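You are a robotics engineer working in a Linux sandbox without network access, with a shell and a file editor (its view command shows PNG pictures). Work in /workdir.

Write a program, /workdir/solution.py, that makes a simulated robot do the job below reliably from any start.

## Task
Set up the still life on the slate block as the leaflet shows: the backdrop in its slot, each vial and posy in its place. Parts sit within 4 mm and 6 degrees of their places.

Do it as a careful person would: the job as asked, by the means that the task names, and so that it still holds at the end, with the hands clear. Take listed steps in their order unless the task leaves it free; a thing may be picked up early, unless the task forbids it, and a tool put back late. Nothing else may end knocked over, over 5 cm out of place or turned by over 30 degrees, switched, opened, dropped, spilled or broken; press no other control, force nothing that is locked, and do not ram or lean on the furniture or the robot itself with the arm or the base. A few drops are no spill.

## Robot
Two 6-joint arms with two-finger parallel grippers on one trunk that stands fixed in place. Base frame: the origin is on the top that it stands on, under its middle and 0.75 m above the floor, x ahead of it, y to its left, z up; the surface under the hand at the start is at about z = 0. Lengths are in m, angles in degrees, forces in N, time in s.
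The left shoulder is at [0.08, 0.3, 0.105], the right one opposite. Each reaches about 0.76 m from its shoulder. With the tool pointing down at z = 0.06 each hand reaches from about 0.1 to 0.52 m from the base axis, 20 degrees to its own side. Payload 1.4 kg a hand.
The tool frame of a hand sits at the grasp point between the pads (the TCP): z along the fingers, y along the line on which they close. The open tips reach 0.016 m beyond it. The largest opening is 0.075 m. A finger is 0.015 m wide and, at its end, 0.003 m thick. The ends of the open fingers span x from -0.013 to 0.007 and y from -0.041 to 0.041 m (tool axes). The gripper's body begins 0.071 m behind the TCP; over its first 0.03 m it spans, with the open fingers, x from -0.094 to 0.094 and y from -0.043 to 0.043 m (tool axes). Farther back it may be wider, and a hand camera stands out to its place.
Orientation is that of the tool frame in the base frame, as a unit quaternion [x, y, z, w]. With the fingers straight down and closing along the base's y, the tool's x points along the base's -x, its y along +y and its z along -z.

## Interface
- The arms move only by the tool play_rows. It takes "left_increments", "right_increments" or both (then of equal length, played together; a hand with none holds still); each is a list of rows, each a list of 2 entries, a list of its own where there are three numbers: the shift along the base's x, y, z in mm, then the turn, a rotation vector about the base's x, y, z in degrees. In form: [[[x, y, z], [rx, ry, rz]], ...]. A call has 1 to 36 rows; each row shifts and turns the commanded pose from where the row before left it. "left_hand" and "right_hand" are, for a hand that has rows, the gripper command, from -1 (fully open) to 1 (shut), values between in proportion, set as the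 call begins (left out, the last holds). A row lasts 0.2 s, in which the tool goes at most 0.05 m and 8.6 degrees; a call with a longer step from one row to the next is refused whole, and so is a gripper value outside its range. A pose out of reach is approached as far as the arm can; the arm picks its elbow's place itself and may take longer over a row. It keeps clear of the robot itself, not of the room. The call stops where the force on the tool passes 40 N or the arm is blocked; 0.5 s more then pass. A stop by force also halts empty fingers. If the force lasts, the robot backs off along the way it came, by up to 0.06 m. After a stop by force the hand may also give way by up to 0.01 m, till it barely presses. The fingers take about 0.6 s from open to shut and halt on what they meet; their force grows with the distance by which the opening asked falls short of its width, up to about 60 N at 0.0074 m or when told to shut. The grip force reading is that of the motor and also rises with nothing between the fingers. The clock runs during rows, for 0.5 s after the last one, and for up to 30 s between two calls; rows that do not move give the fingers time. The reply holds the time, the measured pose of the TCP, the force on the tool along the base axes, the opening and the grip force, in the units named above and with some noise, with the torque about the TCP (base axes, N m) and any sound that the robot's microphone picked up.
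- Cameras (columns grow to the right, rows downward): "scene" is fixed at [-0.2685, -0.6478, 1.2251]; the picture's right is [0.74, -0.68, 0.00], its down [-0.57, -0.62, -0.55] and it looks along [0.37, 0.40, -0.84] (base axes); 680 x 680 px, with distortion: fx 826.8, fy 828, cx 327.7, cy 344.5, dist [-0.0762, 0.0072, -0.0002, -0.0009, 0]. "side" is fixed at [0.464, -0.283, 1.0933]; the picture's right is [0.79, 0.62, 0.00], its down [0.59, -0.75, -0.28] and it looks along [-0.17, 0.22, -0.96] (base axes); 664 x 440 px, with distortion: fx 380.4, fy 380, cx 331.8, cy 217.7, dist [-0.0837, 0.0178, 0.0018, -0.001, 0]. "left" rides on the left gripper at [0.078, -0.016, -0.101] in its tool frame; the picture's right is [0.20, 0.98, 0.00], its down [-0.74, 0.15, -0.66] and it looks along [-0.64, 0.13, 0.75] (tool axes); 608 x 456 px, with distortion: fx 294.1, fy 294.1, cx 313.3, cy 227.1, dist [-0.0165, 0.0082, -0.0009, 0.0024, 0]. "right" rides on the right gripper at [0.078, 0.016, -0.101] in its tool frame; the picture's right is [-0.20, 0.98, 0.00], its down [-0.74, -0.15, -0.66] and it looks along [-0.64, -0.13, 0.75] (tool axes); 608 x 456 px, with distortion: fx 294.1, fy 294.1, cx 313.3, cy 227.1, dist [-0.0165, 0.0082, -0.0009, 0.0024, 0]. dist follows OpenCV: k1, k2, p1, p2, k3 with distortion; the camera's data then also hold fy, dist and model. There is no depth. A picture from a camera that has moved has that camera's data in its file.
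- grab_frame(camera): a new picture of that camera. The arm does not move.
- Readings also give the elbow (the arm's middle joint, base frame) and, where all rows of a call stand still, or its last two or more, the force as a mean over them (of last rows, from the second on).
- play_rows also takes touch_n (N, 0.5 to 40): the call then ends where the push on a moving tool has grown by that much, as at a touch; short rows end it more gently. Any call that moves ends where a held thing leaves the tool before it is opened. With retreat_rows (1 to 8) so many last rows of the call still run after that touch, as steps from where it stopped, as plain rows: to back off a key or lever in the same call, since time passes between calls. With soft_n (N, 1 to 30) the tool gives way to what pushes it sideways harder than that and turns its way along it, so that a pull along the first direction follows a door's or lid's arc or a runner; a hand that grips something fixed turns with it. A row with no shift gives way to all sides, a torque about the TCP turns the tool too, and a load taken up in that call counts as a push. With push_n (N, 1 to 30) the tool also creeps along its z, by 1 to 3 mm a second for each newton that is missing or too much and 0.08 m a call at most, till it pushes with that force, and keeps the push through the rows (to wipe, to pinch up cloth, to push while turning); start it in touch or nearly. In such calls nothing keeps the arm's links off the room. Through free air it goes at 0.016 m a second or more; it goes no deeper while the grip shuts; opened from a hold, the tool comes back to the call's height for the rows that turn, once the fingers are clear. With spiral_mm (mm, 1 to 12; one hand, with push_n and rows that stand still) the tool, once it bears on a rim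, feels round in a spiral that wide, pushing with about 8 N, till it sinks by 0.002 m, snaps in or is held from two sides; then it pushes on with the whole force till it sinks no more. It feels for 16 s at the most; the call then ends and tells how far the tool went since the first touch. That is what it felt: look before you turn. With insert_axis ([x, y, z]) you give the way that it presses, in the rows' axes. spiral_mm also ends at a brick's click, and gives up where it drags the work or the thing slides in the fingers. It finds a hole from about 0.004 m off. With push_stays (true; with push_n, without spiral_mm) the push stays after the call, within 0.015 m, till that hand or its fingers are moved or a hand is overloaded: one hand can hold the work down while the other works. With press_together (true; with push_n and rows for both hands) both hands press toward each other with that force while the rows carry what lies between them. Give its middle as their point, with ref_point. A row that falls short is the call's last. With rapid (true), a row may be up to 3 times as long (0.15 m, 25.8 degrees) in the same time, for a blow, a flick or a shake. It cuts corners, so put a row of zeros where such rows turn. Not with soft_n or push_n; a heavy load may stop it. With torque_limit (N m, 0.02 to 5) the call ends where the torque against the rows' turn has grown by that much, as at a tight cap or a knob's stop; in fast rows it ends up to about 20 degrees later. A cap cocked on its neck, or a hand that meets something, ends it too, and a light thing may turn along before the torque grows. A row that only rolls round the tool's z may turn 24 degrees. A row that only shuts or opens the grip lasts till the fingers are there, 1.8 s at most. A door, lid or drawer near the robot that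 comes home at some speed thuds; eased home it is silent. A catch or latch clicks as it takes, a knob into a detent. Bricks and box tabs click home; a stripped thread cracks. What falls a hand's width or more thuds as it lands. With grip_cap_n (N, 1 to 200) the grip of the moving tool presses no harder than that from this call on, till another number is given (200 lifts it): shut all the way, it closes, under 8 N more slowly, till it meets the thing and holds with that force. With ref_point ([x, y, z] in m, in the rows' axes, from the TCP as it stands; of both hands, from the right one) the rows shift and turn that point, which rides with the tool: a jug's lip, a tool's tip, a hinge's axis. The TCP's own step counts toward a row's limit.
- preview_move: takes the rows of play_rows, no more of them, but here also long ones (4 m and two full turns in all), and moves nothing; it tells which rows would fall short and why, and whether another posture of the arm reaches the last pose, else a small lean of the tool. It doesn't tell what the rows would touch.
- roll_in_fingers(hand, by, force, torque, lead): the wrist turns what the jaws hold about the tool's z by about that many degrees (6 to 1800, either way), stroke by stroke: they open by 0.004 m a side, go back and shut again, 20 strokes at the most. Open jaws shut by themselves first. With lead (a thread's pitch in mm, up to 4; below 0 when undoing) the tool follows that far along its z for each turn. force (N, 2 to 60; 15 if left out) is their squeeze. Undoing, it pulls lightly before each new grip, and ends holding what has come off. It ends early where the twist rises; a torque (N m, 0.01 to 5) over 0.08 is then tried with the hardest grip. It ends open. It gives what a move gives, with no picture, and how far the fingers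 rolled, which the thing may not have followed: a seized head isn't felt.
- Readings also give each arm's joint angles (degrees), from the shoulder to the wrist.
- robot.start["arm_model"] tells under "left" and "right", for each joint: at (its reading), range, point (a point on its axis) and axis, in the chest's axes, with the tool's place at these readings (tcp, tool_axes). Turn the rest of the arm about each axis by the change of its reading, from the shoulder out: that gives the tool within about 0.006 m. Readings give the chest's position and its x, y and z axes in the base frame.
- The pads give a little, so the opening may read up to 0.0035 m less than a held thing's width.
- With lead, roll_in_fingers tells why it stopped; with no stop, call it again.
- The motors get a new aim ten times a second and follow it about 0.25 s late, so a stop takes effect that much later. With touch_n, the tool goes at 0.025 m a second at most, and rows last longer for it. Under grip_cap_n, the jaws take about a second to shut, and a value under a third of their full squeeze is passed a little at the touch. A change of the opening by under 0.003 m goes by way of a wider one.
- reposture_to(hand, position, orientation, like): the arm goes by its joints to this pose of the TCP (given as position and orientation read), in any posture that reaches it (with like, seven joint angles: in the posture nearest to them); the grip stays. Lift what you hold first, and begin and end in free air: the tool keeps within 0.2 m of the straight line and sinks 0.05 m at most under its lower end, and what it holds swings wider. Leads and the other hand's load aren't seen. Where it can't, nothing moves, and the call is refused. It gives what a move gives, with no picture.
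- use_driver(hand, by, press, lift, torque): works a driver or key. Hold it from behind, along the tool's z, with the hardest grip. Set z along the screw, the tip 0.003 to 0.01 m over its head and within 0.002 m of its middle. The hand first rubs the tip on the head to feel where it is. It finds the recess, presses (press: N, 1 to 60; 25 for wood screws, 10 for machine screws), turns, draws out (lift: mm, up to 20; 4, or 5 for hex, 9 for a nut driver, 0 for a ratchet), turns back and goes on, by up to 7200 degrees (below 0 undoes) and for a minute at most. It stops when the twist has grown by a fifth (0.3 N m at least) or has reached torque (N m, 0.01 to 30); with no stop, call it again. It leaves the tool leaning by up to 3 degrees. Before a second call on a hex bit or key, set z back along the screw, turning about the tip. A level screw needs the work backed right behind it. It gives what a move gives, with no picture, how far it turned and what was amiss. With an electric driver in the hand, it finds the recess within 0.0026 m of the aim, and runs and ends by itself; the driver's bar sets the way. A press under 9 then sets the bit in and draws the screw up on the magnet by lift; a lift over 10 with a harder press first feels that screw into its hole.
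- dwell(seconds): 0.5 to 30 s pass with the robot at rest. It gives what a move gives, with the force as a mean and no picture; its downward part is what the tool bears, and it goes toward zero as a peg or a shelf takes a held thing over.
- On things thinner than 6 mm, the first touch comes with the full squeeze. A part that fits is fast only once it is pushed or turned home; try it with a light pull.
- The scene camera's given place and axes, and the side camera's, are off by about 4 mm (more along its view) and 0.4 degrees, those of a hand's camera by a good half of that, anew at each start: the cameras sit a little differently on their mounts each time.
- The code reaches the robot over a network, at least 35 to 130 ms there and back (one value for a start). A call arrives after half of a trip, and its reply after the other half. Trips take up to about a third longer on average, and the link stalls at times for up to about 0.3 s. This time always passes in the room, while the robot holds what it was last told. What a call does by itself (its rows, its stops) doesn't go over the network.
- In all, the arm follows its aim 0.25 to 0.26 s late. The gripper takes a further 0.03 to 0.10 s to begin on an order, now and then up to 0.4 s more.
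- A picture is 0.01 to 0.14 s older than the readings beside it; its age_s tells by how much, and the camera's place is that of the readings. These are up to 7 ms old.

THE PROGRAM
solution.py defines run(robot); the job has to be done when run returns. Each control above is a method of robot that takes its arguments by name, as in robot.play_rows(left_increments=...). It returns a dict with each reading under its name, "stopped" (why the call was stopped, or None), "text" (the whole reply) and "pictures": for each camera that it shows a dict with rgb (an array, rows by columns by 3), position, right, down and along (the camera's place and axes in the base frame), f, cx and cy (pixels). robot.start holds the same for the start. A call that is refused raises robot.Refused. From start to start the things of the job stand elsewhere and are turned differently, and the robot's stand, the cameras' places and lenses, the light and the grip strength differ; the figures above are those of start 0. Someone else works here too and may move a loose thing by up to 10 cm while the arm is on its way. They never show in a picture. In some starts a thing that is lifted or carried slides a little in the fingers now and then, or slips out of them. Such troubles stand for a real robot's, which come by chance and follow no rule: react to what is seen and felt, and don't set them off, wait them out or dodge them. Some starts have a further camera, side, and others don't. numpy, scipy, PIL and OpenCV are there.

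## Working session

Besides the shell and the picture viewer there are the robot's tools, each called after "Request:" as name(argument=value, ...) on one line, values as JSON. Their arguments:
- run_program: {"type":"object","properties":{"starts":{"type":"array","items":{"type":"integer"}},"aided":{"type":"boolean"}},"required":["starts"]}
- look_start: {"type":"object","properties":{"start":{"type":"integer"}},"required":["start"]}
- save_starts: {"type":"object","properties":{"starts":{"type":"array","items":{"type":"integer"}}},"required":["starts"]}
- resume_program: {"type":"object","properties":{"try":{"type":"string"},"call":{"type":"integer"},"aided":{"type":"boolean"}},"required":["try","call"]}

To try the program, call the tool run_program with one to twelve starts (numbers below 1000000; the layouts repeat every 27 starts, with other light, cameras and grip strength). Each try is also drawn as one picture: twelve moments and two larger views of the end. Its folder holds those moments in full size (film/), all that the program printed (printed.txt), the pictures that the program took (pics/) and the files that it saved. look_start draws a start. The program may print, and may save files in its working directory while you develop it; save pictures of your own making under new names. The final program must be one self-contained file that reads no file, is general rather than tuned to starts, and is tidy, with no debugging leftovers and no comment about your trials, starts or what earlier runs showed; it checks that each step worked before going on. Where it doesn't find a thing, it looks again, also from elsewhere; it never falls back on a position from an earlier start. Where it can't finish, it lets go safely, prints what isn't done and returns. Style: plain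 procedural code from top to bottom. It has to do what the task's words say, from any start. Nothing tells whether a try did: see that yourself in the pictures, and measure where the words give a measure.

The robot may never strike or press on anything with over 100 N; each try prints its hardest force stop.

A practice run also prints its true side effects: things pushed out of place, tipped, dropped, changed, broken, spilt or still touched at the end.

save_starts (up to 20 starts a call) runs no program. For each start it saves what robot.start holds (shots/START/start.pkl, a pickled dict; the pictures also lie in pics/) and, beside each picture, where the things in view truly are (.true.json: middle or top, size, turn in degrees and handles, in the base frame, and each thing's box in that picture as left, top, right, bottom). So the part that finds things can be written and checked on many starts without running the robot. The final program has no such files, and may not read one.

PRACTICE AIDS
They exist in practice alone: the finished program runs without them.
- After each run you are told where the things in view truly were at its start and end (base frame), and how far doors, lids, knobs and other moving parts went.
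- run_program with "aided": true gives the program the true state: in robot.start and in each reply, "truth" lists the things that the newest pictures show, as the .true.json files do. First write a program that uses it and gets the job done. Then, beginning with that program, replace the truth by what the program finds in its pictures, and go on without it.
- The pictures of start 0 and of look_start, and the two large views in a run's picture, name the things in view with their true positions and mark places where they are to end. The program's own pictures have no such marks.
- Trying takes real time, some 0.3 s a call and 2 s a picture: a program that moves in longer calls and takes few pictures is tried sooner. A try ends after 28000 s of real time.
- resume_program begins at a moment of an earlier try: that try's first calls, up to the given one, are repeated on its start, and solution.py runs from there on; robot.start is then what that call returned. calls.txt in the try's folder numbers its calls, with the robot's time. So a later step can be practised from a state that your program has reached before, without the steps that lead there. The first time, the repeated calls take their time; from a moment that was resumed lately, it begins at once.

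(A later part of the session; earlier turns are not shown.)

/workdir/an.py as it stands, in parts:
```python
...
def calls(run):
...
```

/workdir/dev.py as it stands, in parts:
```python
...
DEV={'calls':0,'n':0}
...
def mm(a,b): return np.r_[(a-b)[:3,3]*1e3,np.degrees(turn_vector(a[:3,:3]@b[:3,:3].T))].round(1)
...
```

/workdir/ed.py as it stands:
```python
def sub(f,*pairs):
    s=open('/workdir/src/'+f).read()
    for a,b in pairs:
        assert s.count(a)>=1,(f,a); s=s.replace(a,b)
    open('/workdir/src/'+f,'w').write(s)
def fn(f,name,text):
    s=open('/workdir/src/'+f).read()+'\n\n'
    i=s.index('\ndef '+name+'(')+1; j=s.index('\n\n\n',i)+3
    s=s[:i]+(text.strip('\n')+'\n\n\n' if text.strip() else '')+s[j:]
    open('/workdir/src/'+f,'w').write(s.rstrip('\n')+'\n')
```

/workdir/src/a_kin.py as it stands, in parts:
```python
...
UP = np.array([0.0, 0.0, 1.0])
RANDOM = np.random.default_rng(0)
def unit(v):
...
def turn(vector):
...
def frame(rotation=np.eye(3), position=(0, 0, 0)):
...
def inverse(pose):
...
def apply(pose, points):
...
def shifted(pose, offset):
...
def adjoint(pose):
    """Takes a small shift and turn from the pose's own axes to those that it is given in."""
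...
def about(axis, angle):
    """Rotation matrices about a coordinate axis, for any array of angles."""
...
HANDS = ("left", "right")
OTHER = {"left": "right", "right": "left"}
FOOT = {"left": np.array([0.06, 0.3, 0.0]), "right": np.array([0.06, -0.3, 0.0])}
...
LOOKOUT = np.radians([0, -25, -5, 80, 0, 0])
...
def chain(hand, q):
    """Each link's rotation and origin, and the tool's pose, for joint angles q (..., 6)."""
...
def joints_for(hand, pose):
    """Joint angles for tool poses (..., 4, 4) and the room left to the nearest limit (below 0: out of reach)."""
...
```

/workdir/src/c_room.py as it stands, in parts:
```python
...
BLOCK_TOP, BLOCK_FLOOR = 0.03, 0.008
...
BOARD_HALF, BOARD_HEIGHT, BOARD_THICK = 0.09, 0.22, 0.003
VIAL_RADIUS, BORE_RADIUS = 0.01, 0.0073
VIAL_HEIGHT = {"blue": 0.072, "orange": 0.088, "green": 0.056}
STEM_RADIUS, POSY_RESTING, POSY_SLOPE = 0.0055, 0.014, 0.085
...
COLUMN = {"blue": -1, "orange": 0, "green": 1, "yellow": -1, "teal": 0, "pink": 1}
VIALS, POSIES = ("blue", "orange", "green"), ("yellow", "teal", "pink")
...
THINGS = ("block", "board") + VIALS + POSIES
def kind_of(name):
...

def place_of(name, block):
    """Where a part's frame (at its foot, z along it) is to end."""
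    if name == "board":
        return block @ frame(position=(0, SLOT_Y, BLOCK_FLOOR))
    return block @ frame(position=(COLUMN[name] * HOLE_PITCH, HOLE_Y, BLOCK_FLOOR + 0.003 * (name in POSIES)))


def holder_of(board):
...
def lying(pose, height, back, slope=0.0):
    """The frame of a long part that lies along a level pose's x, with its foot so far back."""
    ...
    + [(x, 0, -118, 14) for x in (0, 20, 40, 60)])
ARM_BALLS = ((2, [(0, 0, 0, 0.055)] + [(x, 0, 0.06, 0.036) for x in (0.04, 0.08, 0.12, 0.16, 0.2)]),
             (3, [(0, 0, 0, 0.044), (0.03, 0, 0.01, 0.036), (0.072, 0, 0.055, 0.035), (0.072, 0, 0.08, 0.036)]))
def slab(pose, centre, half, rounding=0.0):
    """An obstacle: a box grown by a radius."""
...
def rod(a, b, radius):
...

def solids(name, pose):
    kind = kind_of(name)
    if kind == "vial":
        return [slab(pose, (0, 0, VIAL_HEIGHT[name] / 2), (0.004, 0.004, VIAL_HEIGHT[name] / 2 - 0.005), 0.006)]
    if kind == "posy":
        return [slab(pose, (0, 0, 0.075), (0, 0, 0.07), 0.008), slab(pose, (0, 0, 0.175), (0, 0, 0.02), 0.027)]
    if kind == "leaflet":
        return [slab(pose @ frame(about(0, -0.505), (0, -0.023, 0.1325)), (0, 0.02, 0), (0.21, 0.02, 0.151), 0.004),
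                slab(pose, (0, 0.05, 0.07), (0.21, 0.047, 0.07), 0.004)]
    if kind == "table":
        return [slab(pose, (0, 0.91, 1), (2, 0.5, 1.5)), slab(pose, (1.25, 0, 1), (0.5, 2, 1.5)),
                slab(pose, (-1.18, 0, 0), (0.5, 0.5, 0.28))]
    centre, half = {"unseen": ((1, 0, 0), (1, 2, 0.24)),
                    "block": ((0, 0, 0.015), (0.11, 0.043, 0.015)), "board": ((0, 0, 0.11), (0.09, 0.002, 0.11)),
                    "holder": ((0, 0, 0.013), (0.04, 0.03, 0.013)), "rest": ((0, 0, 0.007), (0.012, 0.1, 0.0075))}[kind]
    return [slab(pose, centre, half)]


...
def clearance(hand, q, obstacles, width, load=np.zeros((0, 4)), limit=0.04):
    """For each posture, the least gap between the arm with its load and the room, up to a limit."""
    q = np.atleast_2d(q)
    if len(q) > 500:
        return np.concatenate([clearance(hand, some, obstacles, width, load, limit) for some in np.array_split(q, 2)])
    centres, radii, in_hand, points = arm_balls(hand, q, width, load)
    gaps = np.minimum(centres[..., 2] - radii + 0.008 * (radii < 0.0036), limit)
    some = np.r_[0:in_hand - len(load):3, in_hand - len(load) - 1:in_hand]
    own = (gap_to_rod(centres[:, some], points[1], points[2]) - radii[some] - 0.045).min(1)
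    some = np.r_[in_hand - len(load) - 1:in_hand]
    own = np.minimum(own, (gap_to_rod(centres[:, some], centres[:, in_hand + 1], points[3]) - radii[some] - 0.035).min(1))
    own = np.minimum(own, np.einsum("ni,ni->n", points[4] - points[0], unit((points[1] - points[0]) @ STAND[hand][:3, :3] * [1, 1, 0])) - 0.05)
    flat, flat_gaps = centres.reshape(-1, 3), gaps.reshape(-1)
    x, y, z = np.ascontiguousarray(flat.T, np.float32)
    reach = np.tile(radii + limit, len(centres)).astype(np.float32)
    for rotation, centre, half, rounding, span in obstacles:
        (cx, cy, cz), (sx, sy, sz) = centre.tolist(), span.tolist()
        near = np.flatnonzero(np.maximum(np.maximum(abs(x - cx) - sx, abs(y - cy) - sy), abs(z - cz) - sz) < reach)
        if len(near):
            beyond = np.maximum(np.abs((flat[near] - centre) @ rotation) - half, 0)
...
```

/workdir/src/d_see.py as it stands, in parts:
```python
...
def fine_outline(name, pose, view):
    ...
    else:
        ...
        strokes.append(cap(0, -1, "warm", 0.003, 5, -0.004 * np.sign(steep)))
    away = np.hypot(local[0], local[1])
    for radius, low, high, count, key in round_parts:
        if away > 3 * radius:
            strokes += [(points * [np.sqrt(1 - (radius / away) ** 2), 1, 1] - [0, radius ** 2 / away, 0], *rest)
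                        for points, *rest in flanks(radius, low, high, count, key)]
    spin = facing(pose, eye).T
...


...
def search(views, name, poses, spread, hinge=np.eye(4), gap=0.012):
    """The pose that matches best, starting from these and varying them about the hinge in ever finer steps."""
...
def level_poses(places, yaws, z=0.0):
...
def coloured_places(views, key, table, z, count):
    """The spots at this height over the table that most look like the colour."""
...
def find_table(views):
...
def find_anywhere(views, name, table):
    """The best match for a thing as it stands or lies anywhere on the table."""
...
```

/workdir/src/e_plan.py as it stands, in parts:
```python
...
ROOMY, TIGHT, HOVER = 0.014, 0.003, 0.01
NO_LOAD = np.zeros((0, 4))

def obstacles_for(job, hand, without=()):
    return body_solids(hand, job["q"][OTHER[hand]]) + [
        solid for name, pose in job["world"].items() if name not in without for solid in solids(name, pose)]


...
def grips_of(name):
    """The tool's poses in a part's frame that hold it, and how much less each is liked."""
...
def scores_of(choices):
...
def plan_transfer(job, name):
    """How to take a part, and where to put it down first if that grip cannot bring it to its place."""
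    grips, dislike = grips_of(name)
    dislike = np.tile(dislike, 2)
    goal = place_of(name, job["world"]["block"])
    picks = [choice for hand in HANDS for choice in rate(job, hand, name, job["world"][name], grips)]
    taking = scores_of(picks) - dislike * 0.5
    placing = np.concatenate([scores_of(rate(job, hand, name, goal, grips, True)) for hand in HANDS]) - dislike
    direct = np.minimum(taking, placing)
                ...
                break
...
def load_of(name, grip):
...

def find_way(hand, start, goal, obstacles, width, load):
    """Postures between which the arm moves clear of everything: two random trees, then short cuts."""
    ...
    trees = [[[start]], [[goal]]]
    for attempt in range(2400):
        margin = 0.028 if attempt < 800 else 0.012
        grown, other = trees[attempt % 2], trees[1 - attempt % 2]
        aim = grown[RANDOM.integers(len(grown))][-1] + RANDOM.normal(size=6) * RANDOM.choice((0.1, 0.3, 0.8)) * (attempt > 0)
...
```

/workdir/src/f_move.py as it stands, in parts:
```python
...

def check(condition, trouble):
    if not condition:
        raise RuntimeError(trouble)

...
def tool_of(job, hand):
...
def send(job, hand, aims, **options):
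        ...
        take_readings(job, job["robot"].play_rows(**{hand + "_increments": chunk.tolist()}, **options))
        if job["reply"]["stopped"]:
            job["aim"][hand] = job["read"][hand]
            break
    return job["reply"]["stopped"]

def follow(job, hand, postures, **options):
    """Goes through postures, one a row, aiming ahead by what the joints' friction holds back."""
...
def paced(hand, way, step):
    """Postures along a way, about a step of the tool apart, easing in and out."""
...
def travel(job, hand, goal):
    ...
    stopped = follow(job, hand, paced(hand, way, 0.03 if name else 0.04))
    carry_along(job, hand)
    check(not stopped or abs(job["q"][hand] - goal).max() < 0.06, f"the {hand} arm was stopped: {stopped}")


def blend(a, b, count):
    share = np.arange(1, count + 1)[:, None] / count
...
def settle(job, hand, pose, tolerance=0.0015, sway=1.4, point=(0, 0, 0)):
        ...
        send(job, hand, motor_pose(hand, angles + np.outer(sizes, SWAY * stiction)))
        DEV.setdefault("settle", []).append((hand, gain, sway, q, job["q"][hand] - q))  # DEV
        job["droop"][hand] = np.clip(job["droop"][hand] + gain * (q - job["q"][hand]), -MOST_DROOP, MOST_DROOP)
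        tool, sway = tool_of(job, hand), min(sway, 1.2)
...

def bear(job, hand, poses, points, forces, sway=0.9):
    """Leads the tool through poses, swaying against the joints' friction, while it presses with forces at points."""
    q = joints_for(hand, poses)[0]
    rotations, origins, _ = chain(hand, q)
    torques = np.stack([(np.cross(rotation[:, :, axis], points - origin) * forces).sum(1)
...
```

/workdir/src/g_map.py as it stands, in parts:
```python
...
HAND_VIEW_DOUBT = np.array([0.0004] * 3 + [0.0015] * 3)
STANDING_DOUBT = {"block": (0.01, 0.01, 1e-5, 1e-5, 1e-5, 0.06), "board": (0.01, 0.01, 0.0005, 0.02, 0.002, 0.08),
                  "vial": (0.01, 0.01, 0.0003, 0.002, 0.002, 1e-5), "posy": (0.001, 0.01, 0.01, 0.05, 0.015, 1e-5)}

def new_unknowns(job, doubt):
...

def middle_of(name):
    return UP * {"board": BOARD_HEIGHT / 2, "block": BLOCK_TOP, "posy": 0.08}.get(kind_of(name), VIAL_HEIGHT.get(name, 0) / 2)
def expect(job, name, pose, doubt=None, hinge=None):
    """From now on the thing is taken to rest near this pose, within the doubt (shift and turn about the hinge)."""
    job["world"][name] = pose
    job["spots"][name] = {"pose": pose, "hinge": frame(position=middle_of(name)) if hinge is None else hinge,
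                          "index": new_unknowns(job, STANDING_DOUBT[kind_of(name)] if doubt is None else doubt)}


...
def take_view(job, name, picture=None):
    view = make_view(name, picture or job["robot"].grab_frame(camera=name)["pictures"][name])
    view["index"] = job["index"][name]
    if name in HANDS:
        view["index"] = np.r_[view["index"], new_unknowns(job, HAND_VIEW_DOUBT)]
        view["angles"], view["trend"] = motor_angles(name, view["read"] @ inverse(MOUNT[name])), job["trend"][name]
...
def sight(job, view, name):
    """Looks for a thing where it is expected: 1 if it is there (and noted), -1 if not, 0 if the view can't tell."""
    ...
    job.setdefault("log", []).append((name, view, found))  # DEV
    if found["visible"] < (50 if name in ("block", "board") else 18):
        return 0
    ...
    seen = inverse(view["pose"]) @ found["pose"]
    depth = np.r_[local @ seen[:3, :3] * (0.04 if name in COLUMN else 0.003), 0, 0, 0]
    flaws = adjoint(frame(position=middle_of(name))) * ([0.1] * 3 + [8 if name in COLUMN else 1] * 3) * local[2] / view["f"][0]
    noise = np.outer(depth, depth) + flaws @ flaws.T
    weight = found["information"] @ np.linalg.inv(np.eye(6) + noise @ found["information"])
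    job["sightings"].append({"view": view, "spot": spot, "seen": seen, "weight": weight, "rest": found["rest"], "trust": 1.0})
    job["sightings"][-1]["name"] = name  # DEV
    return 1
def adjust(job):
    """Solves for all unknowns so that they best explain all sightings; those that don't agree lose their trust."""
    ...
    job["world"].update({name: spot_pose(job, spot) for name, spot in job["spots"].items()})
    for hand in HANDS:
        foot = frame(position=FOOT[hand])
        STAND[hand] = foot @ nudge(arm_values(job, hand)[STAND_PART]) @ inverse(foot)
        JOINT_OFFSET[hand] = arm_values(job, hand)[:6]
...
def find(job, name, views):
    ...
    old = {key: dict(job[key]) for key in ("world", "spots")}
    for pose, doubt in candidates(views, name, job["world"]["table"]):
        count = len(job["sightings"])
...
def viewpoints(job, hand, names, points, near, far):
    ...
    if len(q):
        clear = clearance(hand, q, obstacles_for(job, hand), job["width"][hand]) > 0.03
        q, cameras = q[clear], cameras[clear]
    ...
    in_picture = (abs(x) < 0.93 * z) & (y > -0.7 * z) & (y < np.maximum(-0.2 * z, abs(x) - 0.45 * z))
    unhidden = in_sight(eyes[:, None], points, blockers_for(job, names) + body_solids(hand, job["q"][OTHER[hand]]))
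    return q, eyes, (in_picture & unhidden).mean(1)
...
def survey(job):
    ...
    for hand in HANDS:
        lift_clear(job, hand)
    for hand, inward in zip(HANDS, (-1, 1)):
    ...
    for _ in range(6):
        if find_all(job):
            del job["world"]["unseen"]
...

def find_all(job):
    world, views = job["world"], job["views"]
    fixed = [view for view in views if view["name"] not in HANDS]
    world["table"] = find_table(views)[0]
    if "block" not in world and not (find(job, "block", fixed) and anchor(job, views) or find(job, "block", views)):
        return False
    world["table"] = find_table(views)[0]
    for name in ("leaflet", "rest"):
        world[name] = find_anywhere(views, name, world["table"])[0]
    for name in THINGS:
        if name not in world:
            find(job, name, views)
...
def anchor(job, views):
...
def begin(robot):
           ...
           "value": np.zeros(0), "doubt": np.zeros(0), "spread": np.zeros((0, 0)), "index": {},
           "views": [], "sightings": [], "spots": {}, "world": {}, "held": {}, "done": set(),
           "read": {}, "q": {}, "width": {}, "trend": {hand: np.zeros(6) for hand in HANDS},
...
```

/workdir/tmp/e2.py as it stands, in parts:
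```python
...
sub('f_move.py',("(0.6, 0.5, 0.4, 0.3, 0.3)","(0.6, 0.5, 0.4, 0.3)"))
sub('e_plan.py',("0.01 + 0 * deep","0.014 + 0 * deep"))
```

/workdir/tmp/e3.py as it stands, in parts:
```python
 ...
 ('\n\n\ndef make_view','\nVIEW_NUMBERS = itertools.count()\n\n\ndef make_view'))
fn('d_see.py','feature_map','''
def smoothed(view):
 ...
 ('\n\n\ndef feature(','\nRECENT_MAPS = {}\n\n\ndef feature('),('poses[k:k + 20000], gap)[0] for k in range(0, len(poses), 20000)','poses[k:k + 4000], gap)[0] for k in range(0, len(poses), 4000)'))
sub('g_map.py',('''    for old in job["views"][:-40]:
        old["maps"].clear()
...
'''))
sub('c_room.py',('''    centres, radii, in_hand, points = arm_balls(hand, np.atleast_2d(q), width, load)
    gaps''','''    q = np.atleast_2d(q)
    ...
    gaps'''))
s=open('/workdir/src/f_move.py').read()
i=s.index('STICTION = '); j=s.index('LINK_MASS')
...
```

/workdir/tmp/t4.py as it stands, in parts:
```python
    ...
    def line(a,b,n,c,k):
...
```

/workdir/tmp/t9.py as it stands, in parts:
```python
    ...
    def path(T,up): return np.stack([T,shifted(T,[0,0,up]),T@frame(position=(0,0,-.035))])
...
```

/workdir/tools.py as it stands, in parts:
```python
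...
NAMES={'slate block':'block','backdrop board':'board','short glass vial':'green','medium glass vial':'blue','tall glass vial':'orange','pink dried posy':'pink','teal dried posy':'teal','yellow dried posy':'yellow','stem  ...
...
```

```bash
cd /workdir && cat > tmp/lean.py <<'E'
exec(open('/workdir/an.py').read())
for d in sorted(sum((glob.glob('/workdir/runs/%s*'%a) for a in sys.argv[1:]),[])):
    f=glob.glob(d+'/job_*afterboard.pkl')
    if not f: continue
    k0=int(os.path.basename(f[0]).split('_')[1]); line=d[14:]; last=None; T={}
    for k,kind,kw,o in calls(os.path.basename(d)):
        T.update({NAMES.get(t['name']):t for t in o.get('truth') or []})
        if k>=k0-(4 if '013' in d else 9) and 'clock' in o:
            u=(np.array(T['board']['centre'])-T['block']['centre'])@about(2,np.radians(T['block']['yaw']))*1000-[0,31,103]
            if last is None or abs(u[1]-last)>.9 or k<k0: line+=' | %ds %.1f'%(o['clock'],u[1]); last=u[1]
            c=o['clock']
    print(line[:260],'END %ds'%c,u.round(1),T['board']['tilt'])
E
python tmp/lean.py 012 013; cat start0/pics/000_scene.json | head -c 600; ls start0 start0/pics
```

```text
012_start1 | 282s -0.4 | 315s 0.4 | 376s -0.2 | 378s -2.4 | 382s -2.4 END 725s [ 0.7 -2.4  0. ] 1
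012_start12 | 391s -0.5 | 394s -0.5 | 396s 0.2 | 398s -0.5 | 400s -0.5 END 723s [1.7 0.2 0. ] 0
012_start5 | 256s 0.0 | 260s -0.9 | 294s -0.6 | 296s -0.6 | 300s -0.6 | 365s 0.3 END 643s [-0.7  0.3  0. ] 0
012_start7 | 444s 1.4 | 448s -0.3 | 449s 0.1 | 451s 0.1 | 453s 0.1 | 717s 7.0 END 727s [ 8.   7.5 17. ] 14
012_start8 | 378s 0.1 | 382s 0.3 | 384s 0.3 | 385s 0.3 | 388s 0.3 END 785s [0.2 0.3 0. ] 0
013_start0 | 408s 0.6 | 409s -1.6 | 411s -4.4 | 413s -4.4 | 548s -5.8 | 820s 2.3 END 916s [-1.3  2.3  0. ] 1
013_start10 | 455s 0.4 | 456s 0.6 | 457s 5.5 | 460s 5.5 END 746s [0.  5.7 0. ] 3
013_start11 | 586s -2.0 | 588s -2.0 | 589s -2.0 | 592s -2.0 | 694s -3.0 | 788s -4.0 | 817s -5.0 | 835s -6.0 END 995s [-3.4 -6.1 11. ] 9
013_start13 | 389s 0.6 | 390s 1.4 | 391s 1.4 | 394s 1.4 | 477s 2.4 | 586s 3.4 | 622s 4.3 | 720s 5.3 END 774s [1.3 5.3 0. ] 3
013_start14 | 568s -0.4 | 569s 0.2 | 570s 0.2 | 573s 0.2 | 656s -0.7 END 959s [10.4 -0.7 11. ] 8
013_start2 | 487s -0.7 | 489s -1.1 | 490s -5.6 | 493s -118.2 | 503s -113.8 | 517s -122.7 | 518s -113.3 END 518s [  -0.1 -113.3  -89. ] 94
013_start4 | 389s 0.1 | 390s -1.3 | 391s -4.9 | 395s -4.9 | 738s -2.7 | 741s 2.3 END 884s [-1.3  3.1  0. ] 1
013_start6 | 443s 0.2 | 444s 0.2 | 445s -0.4 | 448s -0.4 END 854s [ 0.3 -0.4  0. ] 0
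013_start9 | 505s -0.9 | 506s 0.0 | 507s -2.2 | 509s -2.2 | 742s -3.1 END 920s [ 0.5 -3.1  0. ] 2
{"position": [-0.2685, -0.6478, 1.2251], "right": [0.7356, -0.6774, 0.0], "down": [-0.5673, -0.616, -0.5465], "along": [0.3702, 0.402, -0.8374], "f": 826.8, "cx": 327.7, "cy": 344.5, "fy": 828.0, "dist": [-0.0762, 0.0072, -0.0002, -0.0009, 0], "model": "radial", "age_s": 0.022}start0:
pics

start0/pics:
000_left.json
000_left.png
000_right.json
000_right.png
000_scene.json
000_scene.png
000_side.json
000_side.png
```

```bash
cd /workdir && cp -r src tmp/src_013
python - <<'E'
from ed import *
sub('c_room.py',
("ARM_BALLS = ((2, [","ARM_BALLS = ((1, [(0, 0, 0.16, 0.04), (0, 0, 0.21, 0.04)]),\n             (2, ["),
("centres[:, in_hand + 1]","centres[:, in_hand + 3]"),
('''def solids(name, pose):''','''def grown(solid, by):
    return (*solid[:3], solid[3] + by, solid[4] + by)


def solids(name, pose):'''))
fn('c_room.py','body_solids','''
def body_solids(hand, other_q, berth=0.0):
    """The arms' feet, and with an extra berth the trunk and the other arm."""
    rotations, points, tool = chain(OTHER[hand], other_q)
    feet = [rod((0, 0, 0), (0, 0, 0.06), 0.057), rod(FOOT[hand], FOOT[hand] + [0, 0, 0.1], 0.06),
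            *[slab(np.eye(4), foot, (0.037, 0.1, 0.066), 0.005) for foot in FOOT.values()]]
    trunk = [rod((-0.01, 0, 0.11), (-0.161, 0, 0.544), 0.03), rod((-0.161, 0, 0.56), (-0.113, 0, 0.669), 0.08)]
    arm = [rod(points[0], points[1], 0.06), rod(points[1], points[2], 0.056),
           rod(points[2] + rotations[2] @ [0.03, 0, 0.06], points[3], 0.046),
           rod(points[4], points[4] + rotations[3] @ [0, 0, 0.08], 0.04),
           rod(points[3], apply(tool, (-0.044, 0, -0.1)), 0.046),
           slab(tool, (-0.044, 0, -0.07), (0.046, 0.06, 0.03), 0.004),
           slab(tool, (-0.02, 0, -0.014), (0.024, 0.045, 0.028), 0.004),
           rod(apply(tool, (0, 0, -0.12)), apply(tool, (0.083, 0, -0.107)), 0.034)]
    return feet + [grown(solid, berth / 2) for solid in trunk] + [grown(solid, berth) for solid in arm]
''')
sub('d_see.py',
('''    away = np.hypot(local[0], local[1])
    for radius, low, high, count, key in round_parts:
''','''    away = np.hypot(local[0], local[1])
    for radius, low, high, count, key in round_parts:
        if name in POSIES and name in view["gripped"]:  # the fingers squeeze a posy thin along its whole length
            radius *= np.hypot(local[0] * min(view["gripped"][name] / 0.012, 1), local[1]) / (away + 1e-9)
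'''))
fn('d_see.py','candidates','''
def find_fallen(views, name, table):
    """The best matches for a vial (either way round) or a posy that lies on the bare table."""
    if name in POSIES:
        poses = level_poses(coloured_places(views, name, table, 0.022, 120), np.arange(0, 360, 3))
        poses = lying(poses, POSY_RESTING + 0.07 * POSY_SLOPE, 0.175, POSY_SLOPE)
        return [search(views, name, poses, np.diag([0, 0.005, 0.008, 0.04, 0, 0]), frame(position=0.12 * UP))[0]]
    half = VIAL_HEIGHT[name] / 2
    poses = lying(level_poses(coloured_places(views, name, table, VIAL_RADIUS, 150), np.arange(0, 180, 10)), VIAL_RADIUS, half)
    pose = search(views, name, poses, np.diag([0, 0.005, 0.005, 0.1, 0, 0]), frame(position=half * UP))[0]
    return [pose, pose @ frame(about(0, np.pi), 2 * half * UP)]
''')
sub('e_plan.py',
('''def obstacles_for(job, hand, without=()):
    return body_solids(hand, job["q"][OTHER[hand]]) + [''','''def obstacles_for(job, hand, without=(), berth=0.0):
    return body_solids(hand, job["q"][OTHER[hand]], berth) + ['''),
('''    grips, dislike = grips_of(name)
    dislike = np.tile(dislike, 2)
    goal''','''    grips, dislike = grips_of(name)
    for _, grip in job["held"].values():
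        grips, dislike = np.concatenate([grip[None], grips]), np.r_[0, dislike]
    dislike = np.tile(dislike, 2)
    goal'''),
('''    taking = scores_of(picks) - dislike * 0.5
''','''    taking = (scores_of(picks) - dislike * 0.5) * RANDOM.uniform(0.85 ** job["mishaps"], 1, len(picks))
    for hand in job["held"]:
        taking = np.where(np.arange(len(picks)) == HANDS.index(hand) * len(grips), ROOMY, -1.0)
'''),
('def find_way(hand, start, goal, obstacles, width, load):','def find_way(hand, start, goal, obstacles, width, load, margin):'),
('''    for attempt in range(2400):
        margin = 0.028 if attempt < 800 else 0.012
''','''    for attempt in range(900):
'''))
sub('f_move.py',
('''        if job["reply"]["stopped"]:
            job["aim"][hand] = job["read"][hand]
            break
    return job["reply"]["stopped"]''','''        if job["reply"]["stopped"] or OUT_OF_REACH in job["reply"]["text"]:
            job["aim"][hand] = job["read"][hand]
            return job["reply"]["stopped"] or OUT_OF_REACH
    return None'''),
('''

def check(condition''','''OUT_OF_REACH = "out of reach"
HELD_WIDTH = {"board": (0.0009, 0.005), "vial": (0.0155, 0.022), "posy": (0.002, 0.014)}


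def check(condition'''),
('''        DEV.setdefault("settle", []).append((hand, gain, sway, q, job["q"][hand] - q))  # DEV
''','''        carry_along(job, hand)
'''),
('''            break
    carry_along(job, hand)


def bear''','''            break


def bear'''))
fn('f_move.py','travel','''
def clear_way(job, hand, goal, berth):
    """Postures, one a row, that bring the arm with its load to a goal, as far from everything as can be found."""
    name, grip = job["held"].get(hand, (None, None))
    ends, bulk = np.array([job["q"][hand], goal]), (job["width"][hand], load_of(name, grip) if name else NO_LOAD)
    spare = clearance(hand, ends, body_solids(hand, job["q"][OTHER[hand]], berth), *bulk).min() - 0.025
    for berth, margin in ((np.clip(berth + spare, 0, berth), 0.028), (0, 0.022), (0, 0.012), (0, 0.012)):
        way = find_way(hand, *ends, obstacles_for(job, hand, [name], berth), *bulk, margin)
        if way is not None:
            break
    check(way is not None, f"the {hand} arm has no clear way")
    return paced(hand, way, 0.03 if name else 0.04)


def travel(job, hand, goal):
    """Brings the arm to a posture; where the robot won't go so near itself, it goes back and farther round."""
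    start = job["q"][hand]
    job["droop"][hand] *= abs(goal - start).max() < 0.5
    for berth in (0.035, 0.08):
        stopped = follow(job, hand, clear_way(job, hand, goal, berth))
        carry_along(job, hand)
        if not stopped or abs(job["q"][hand] - goal).max() < 0.06:
            return
        check(stopped == OUT_OF_REACH, f"the {hand} arm was stopped: {stopped}")
        follow(job, hand, clear_way(job, hand, start, 0))
        carry_along(job, hand)
    check(False, f"the {hand} arm can't get past the robot's body")
''')
fn('f_move.py','carry_along','''
def holding(job, hand):
    least, most = HELD_WIDTH[kind_of(job["held"][hand][0])]
    return least < job["width"][hand] < most


def carry_along(job, hand):
    if hand in job["held"]:
        name, grip = job["held"][hand]
        job["world"][name] = tool_of(job, hand) @ inverse(grip)
        job["spots"].pop(name, None)
        check(holding(job, hand), f"the {hand} hand has no hold of the {title_of(name)}")
''')
fn('f_move.py','lift_clear','''
def lift_clear(job, hand, table):
    """Raises a hand straight up and off a near wall, leaning it only as far as the wrist needs, and draws it in."""
    way, start = [job["q"][hand]], tool_of(job, hand)
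    if clearance(hand, way[0], solids("table", table)[:1], job["width"][hand])[0] < 0.03:
        start = shifted(start, -0.02 * table[:3, 1])
    leans = turn(np.outer(np.arange(0, 1.2, 0.02), about(2, way[0][0]) @ [0, -1, 0])) @ start[:3, :3]
    for z in np.arange(start[2, 3] + 0.01, 0.32, 0.02):
        q, room = joints_for(hand, frame(leans, np.r_[start[:2, 3], z]))
        if room.max() > 0.02:
            way.append(q[np.argmax(room > 0.02)])
    check(not follow(job, hand, paced(hand, way + [np.r_[way[-1][0], LOOKOUT[1:]]], 0.03)), f"the {hand} arm can't rise")
''')
sub('c_room.py',('''def place_of(name, block):''','''def title_of(name):
    return f"{name} {kind_of(name)}" if name in COLUMN else name


def middle_of(name):
    return UP * {"board": BOARD_HEIGHT / 2, "block": BLOCK_TOP, "posy": 0.105}.get(kind_of(name), VIAL_HEIGHT.get(name, 0) / 2)


def place_of(name, block):'''))
fn('g_map.py','middle_of','')
sub('g_map.py',
('''"posy": (0.001, 0.01, 0.01, 0.05, 0.015, 1e-5)}''','''"lying": (0.001, 0.01, 0.01, 0.06, 0.015, 1e-5)}
SEATED_DOUBT = (0.003, 0.003, 0.004, 0.03, 0.03, 0.005)'''),
('''    job["world"][name] = pose
    job["spots"][name] = {"pose": pose, "hinge": frame(position=middle_of(name)) if hinge is None else hinge,
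                          "index": new_unknowns(job, STANDING_DOUBT[kind_of(name)] if doubt is None else doubt)}
''','''    job["world"][name] = pose
    job["spots"][name] = {"pose": pose, "hinge": frame(position=middle_of(name)) if hinge is None else hinge,
                          "index": new_unknowns(job, doubt or RESTING_DOUBT[kind_of(name) if pose[2, 2] > 0.5 else "lying"])}
'''),
('''STANDING_DOUBT = {"block": (0.01, 0.01, 1e-5, 1e-5, 1e-5, 0.06), "board": (0.01, 0.01, 0.0005, 0.02, 0.002, 0.08),
                  "vial"''','''RESTING_DOUBT = {"block": (0.01, 0.01, 1e-5, 1e-5, 1e-5, 0.06), "board": (0.01, 0.01, 0.0005, 0.02, 0.002, 0.08),
                 "vial"'''),
('''    view["index"] = job["index"][name]
''','''    view["index"] = job["index"][name]
    view["gripped"] = {part: job["width"][hand] for hand, (part, _) in job["held"].items()}
'''),
('''(50 if name in ("block", "board") else 18)''','''(50 if name in ("block", "board") else 15)'''),
('''    depth = np.r_[local @ seen[:3, :3] * (0.04 if name in COLUMN else 0.003), 0, 0, 0]
''','''    depth = np.r_[local @ seen[:3, :3] * {"vial": 0.03, "posy": 0.15}.get(kind_of(name), 0.003), 0, 0, 0]
    nod = adjoint(frame(position=middle_of(name)))[:, 3:] @ np.cross(unit(local) @ seen[:3, :3], UP) * 0.1 * (name in COLUMN)
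'''),
('''np.outer(depth, depth) + flaws''','''np.outer(depth, depth) + np.outer(nod, nod) + flaws'''),
('''"rest": found["rest"], "trust": 1.0})''','''"rest": found["rest"],
                             "hits": found["hits"], "trust": 1.0})'''),
('''clearance(hand, q, obstacles_for(job, hand), job["width"][hand]) > 0.03''','''clearance(hand, q, obstacles_for(job, hand, berth=0.035), job["width"][hand]) > 0.03'''),
('''    for hand in HANDS:
        lift_clear(job, hand)
''','''    table = find_table(job["views"])[0]
    for hand in HANDS:
        lift_clear(job, hand, table)
'''),
('"held": {}, "done": set(),','"held": {}, "exit": {}, "done": set(), "mishaps": 0,'))
fn('g_map.py','look','''
def look(job, camera):
    """Takes a picture and tells for each thing whether it is where it is expected."""
    view = take_view(job, camera)
    verdicts = {name: sight(job, view, name) for name in job["spots"]}
    adjust(job)
    for note in job["sightings"]:
        for name in verdicts:
            if note["view"] is view and note["spot"] is job["spots"][name] and note["trust"] < 0.12:
                verdicts[name] = -1
    return verdicts
''')
fn('g_map.py','find','''
def find(job, name, views, more=()):
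    """Searches the views for a thing anywhere on the table or in further poses; the one whose outline fits best counts."""
    best, most = None, 0
    for pose, doubt in [(find_anywhere(views, name, job["world"]["table"])[0], None), *more]:
        trial = dict(job, world=dict(job["world"]), spots=dict(job["spots"]), sightings=[])
        expect(trial, name, pose, doubt)
        if name == "block":
            trial["world"].update({part: place_of(part, pose) for part in job["done"]})
        if name == "board" and doubt is None:
            trial["world"]["holder"] = holder_of(pose)
        verdicts = [sight(trial, view, name) for view in views]
        hits = sum(note["hits"] for note in trial["sightings"])
        if verdicts.count(1) >= max(2, verdicts.count(-1) + 1) and hits > most:
            best, most = trial, hits
    if best:
        job.update(best, sightings=job["sightings"] + best["sightings"])
        adjust(job)
    return best is not None
''')
fn('g_map.py','find_all','''
def find_all(job):
    views, fixed = job["views"], [view for view in job["views"] if view["name"] not in HANDS]
    job["world"]["table"] = find_table(views)[0]
    if "block" not in job["spots"] and not (find(job, "block", fixed) and anchor(job, views) or find(job, "block", views)):
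        return False
    job["world"]["table"] = find_table(views)[0]
    for name in ("leaflet", "rest"):
        job["world"][name] = find_anywhere(views, name, job["world"]["table"])[0]
    return all([name in job["spots"] or find(job, name, views) for name in THINGS])
''')
E
```

```text
(no output)
```

```bash
cd /workdir && ls -la . src tmp | head -150 && wc -l src/*.py && cat build.py ed.py
```

```text
.:
total 156
drwxr-xr-x  8 agent agent  4096 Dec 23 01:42 .
drwxr-xr-x 22 root  root   4096 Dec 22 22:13 ..
-rw-r--r--  1 agent agent  1660 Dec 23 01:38 an.py
-rw-r--r--  1 agent agent   438 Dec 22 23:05 build.py
-rw-r--r--  1 agent agent  2592 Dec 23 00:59 dev.py
-rw-r--r--  1 agent agent   426 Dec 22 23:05 ed.py
-rw-r--r--  1 agent agent  2538 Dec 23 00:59 fake.py
drwxr-xr-x  2 agent agent  4096 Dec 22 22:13 pics
drwxr-xr-x 31 agent agent  4096 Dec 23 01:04 runs
drwxr-xr-x 41 agent agent  4096 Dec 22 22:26 shots
-rw-r--r--  1 agent agent 90458 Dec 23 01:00 solution.py
drwxr-xr-x  2 agent agent  4096 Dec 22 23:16 src
drwxr-xr-x  3 agent agent  4096 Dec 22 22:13 start0
drwxr-xr-x  4 agent agent  4096 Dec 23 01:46 tmp
-rw-r--r--  1 agent agent  2624 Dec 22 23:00 tools.py

src:
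total 108
drwxr-xr-x 2 agent agent  4096 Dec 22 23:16 .
drwxr-xr-x 8 agent agent  4096 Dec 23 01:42 ..
-rw-r--r-- 1 agent agent  5104 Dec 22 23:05 a_kin.py
-rw-r--r-- 1 agent agent  2475 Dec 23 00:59 b_cam.py
-rw-r--r-- 1 agent agent  9226 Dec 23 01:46 c_room.py
-rw-r--r-- 1 agent agent 20170 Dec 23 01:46 d_see.py
-rw-r--r-- 1 agent agent 14974 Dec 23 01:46 e_plan.py
-rw-r--r-- 1 agent agent 10387 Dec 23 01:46 f_move.py
-rw-r--r-- 1 agent agent 14337 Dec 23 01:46 g_map.py
-rw-r--r-- 1 agent agent 10638 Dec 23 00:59 h_hand.py

tmp:
total 25924
drwxr-xr-x 4 agent agent    4096 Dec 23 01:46 .
drwxr-xr-x 8 agent agent    4096 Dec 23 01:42 ..
-rw-r--r-- 1 agent agent  934782 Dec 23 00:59 a.png
-rw-r--r-- 1 agent agent 3490240 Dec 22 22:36 b.png
-rw-r--r-- 1 agent agent     524 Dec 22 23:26 c.py
-rw-r--r-- 1 agent agent   25173 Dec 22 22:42 cal23.pkl
drwxr-xr-x 3 agent agent    4096 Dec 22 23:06 dry
-rw-r--r-- 1 agent agent    8193 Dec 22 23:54 e1.py
-rw-r--r-- 1 agent agent    4293 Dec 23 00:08 e2.py
-rw-r--r-- 1 agent agent    7575 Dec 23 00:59 e3.py
-rw-r--r-- 1 agent agent    1888 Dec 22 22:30 exp_common.py
-rw-r--r-- 1 agent agent    1491 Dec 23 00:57 ins.py
-rw-r--r-- 1 agent agent     766 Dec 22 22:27 kin0.py
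-rw-r--r-- 1 agent agent  531998 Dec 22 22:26 lay.png
-rw-r--r-- 1 agent agent    1457 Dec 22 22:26 lay.py
-rw-r--r-- 1 agent agent 1803942 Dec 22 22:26 leaf.png
-rw-r--r-- 1 agent agent     766 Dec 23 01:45 lean.py
-rw-r--r-- 1 agent agent     710 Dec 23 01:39 msg.py
-rw-r--r-- 1 agent agent   23890 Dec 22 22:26 o.txt
-rw-r--r-- 1 agent agent    2966 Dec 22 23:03 o0.txt
-rw-r--r-- 1 agent agent    3085 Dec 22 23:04 o1.txt
-rw-r--r-- 1 agent agent 1545581 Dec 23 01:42 ov.png
-rw-r--r-- 1 agent agent     533 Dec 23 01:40 ov.py
-rw-r--r-- 1 agent agent     967 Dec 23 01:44 q.py
-rw-r--r-- 1 agent agent  975264 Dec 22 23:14 re_008_start10.pkl
-rw-r--r-- 1 agent agent  907948 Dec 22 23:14 re_008_start2.pkl
-rw-r--r-- 1 agent agent  992762 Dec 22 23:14 re_008_start4.pkl
-rw-r--r-- 1 agent agent 5151925 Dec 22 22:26 scene0.png
-rw-r--r-- 1 agent agent 4766485 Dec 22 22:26 scene1.png
-rw-r--r-- 1 agent agent 5069407 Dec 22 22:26 scene2.png
-rw-r--r-- 1 agent agent    1689 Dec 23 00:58 slip.py
drwxr-xr-x 2 agent agent    4096 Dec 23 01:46 src_013
-rw-r--r-- 1 agent agent     891 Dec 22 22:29 t1.py
-rw-r--r-- 1 agent agent     658 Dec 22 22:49 t10.py
-rw-r--r-- 1 agent agent    1309 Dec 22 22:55 t11.py
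-rw-r--r-- 1 agent agent     890 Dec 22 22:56 t12.py
-rw-r--r-- 1 agent agent    1509 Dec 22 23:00 t13.py
-rw-r--r-- 1 agent agent    1350 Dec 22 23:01 t14.py
-rw-r--r-- 1 agent agent     745 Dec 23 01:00 t15.py
-rw-r--r-- 1 agent agent    1064 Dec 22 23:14 t16.py
-rw-r--r-- 1 agent agent     469 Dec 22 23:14 t17.py
-rw-r--r-- 1 agent agent    1117 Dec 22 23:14 t18.py
-rw-r--r-- 1 agent agent    3340 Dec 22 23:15 t19.py
-rw-r--r-- 1 agent agent     582 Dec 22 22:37 t2.py
-rw-r--r-- 1 agent agent     691 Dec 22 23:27 t20.py
-rw-r--r-- 1 agent agent    1620 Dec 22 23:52 t21.py
-rw-r--r-- 1 agent agent    1155 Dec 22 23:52 t22.py
-rw-r--r-- 1 agent agent    1125 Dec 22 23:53 t23.py
-rw-r--r-- 1 agent agent     316 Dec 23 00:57 t24.py
-rw-r--r-- 1 agent agent    1527 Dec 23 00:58 t25.py
-rw-r--r-- 1 agent agent     808 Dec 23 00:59 t26.py
-rw-r--r-- 1 agent agent    1847 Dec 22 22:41 t3.py
-rw-r--r-- 1 agent agent    5166 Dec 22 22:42 t4.py
-rw-r--r-- 1 agent agent    2167 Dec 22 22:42 t5.py
-rw-r--r-- 1 agent agent    1870 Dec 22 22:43 t6.py
-rw-r--r-- 1 agent agent    1689 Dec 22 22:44 t7.py
-rw-r--r-- 1 agent agent    1800 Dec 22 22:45 t8.py
-rw-r--r-- 1 agent agent    2343 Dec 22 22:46 t9.py
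-rw-r--r-- 1 agent agent   34160 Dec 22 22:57 tables0.pkl
-rw-r--r-- 1 agent agent   35948 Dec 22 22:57 tables1.pkl
-rw-r--r-- 1 agent agent     770 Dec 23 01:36 tr.py
-rw-r--r-- 1 agent agent     187 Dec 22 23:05 x1.py
-rw-r--r-- 1 agent agent     652 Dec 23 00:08 x2.py
-rw-r--r-- 1 agent agent    1983 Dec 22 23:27 x3.py
-rw-r--r-- 1 agent agent    3540 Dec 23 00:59 x4.py
  143 src/a_kin.py
   53 src/b_cam.py
  180 src/c_room.py
  344 src/d_see.py
  264 src/e_plan.py
  216 src/f_move.py
  274 src/g_map.py
  192 src/h_hand.py
 1666 total
import glob,re,sys
parts=[]
for f in sorted(glob.glob('/workdir/src/[a-z]_*.py')):
    s=re.sub(r'^from [a-z]_\w+ import \*\n','',open(f).read(),flags=re.M)
    if len(sys.argv)==1: s=re.sub(r'^.*# DEV\n','',s,flags=re.M)
    parts.append(s.strip('\n'))
for f in sys.argv[1:]: parts.append(open(f).read())
open('/workdir/solution.py','w').write('\n\n\n'.join(parts)+'\n')
compile(open('/workdir/solution.py').read(),'solution.py','exec')
def sub(f,*pairs):
    s=open('/workdir/src/'+f).read()
    for a,b in pairs:
        assert s.count(a)>=1,(f,a); s=s.replace(a,b)
    open('/workdir/src/'+f,'w').write(s)
def fn(f,name,text):
    s=open('/workdir/src/'+f).read()+'\n\n'
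    i=s.index('\ndef '+name+'(')+1; j=s.index('\n\n\n',i)+3
    s=s[:i]+(text.strip('\n')+'\n\n\n' if text.strip() else '')+s[j:]
    open('/workdir/src/'+f,'w').write(s.rstrip('\n')+'\n')
```

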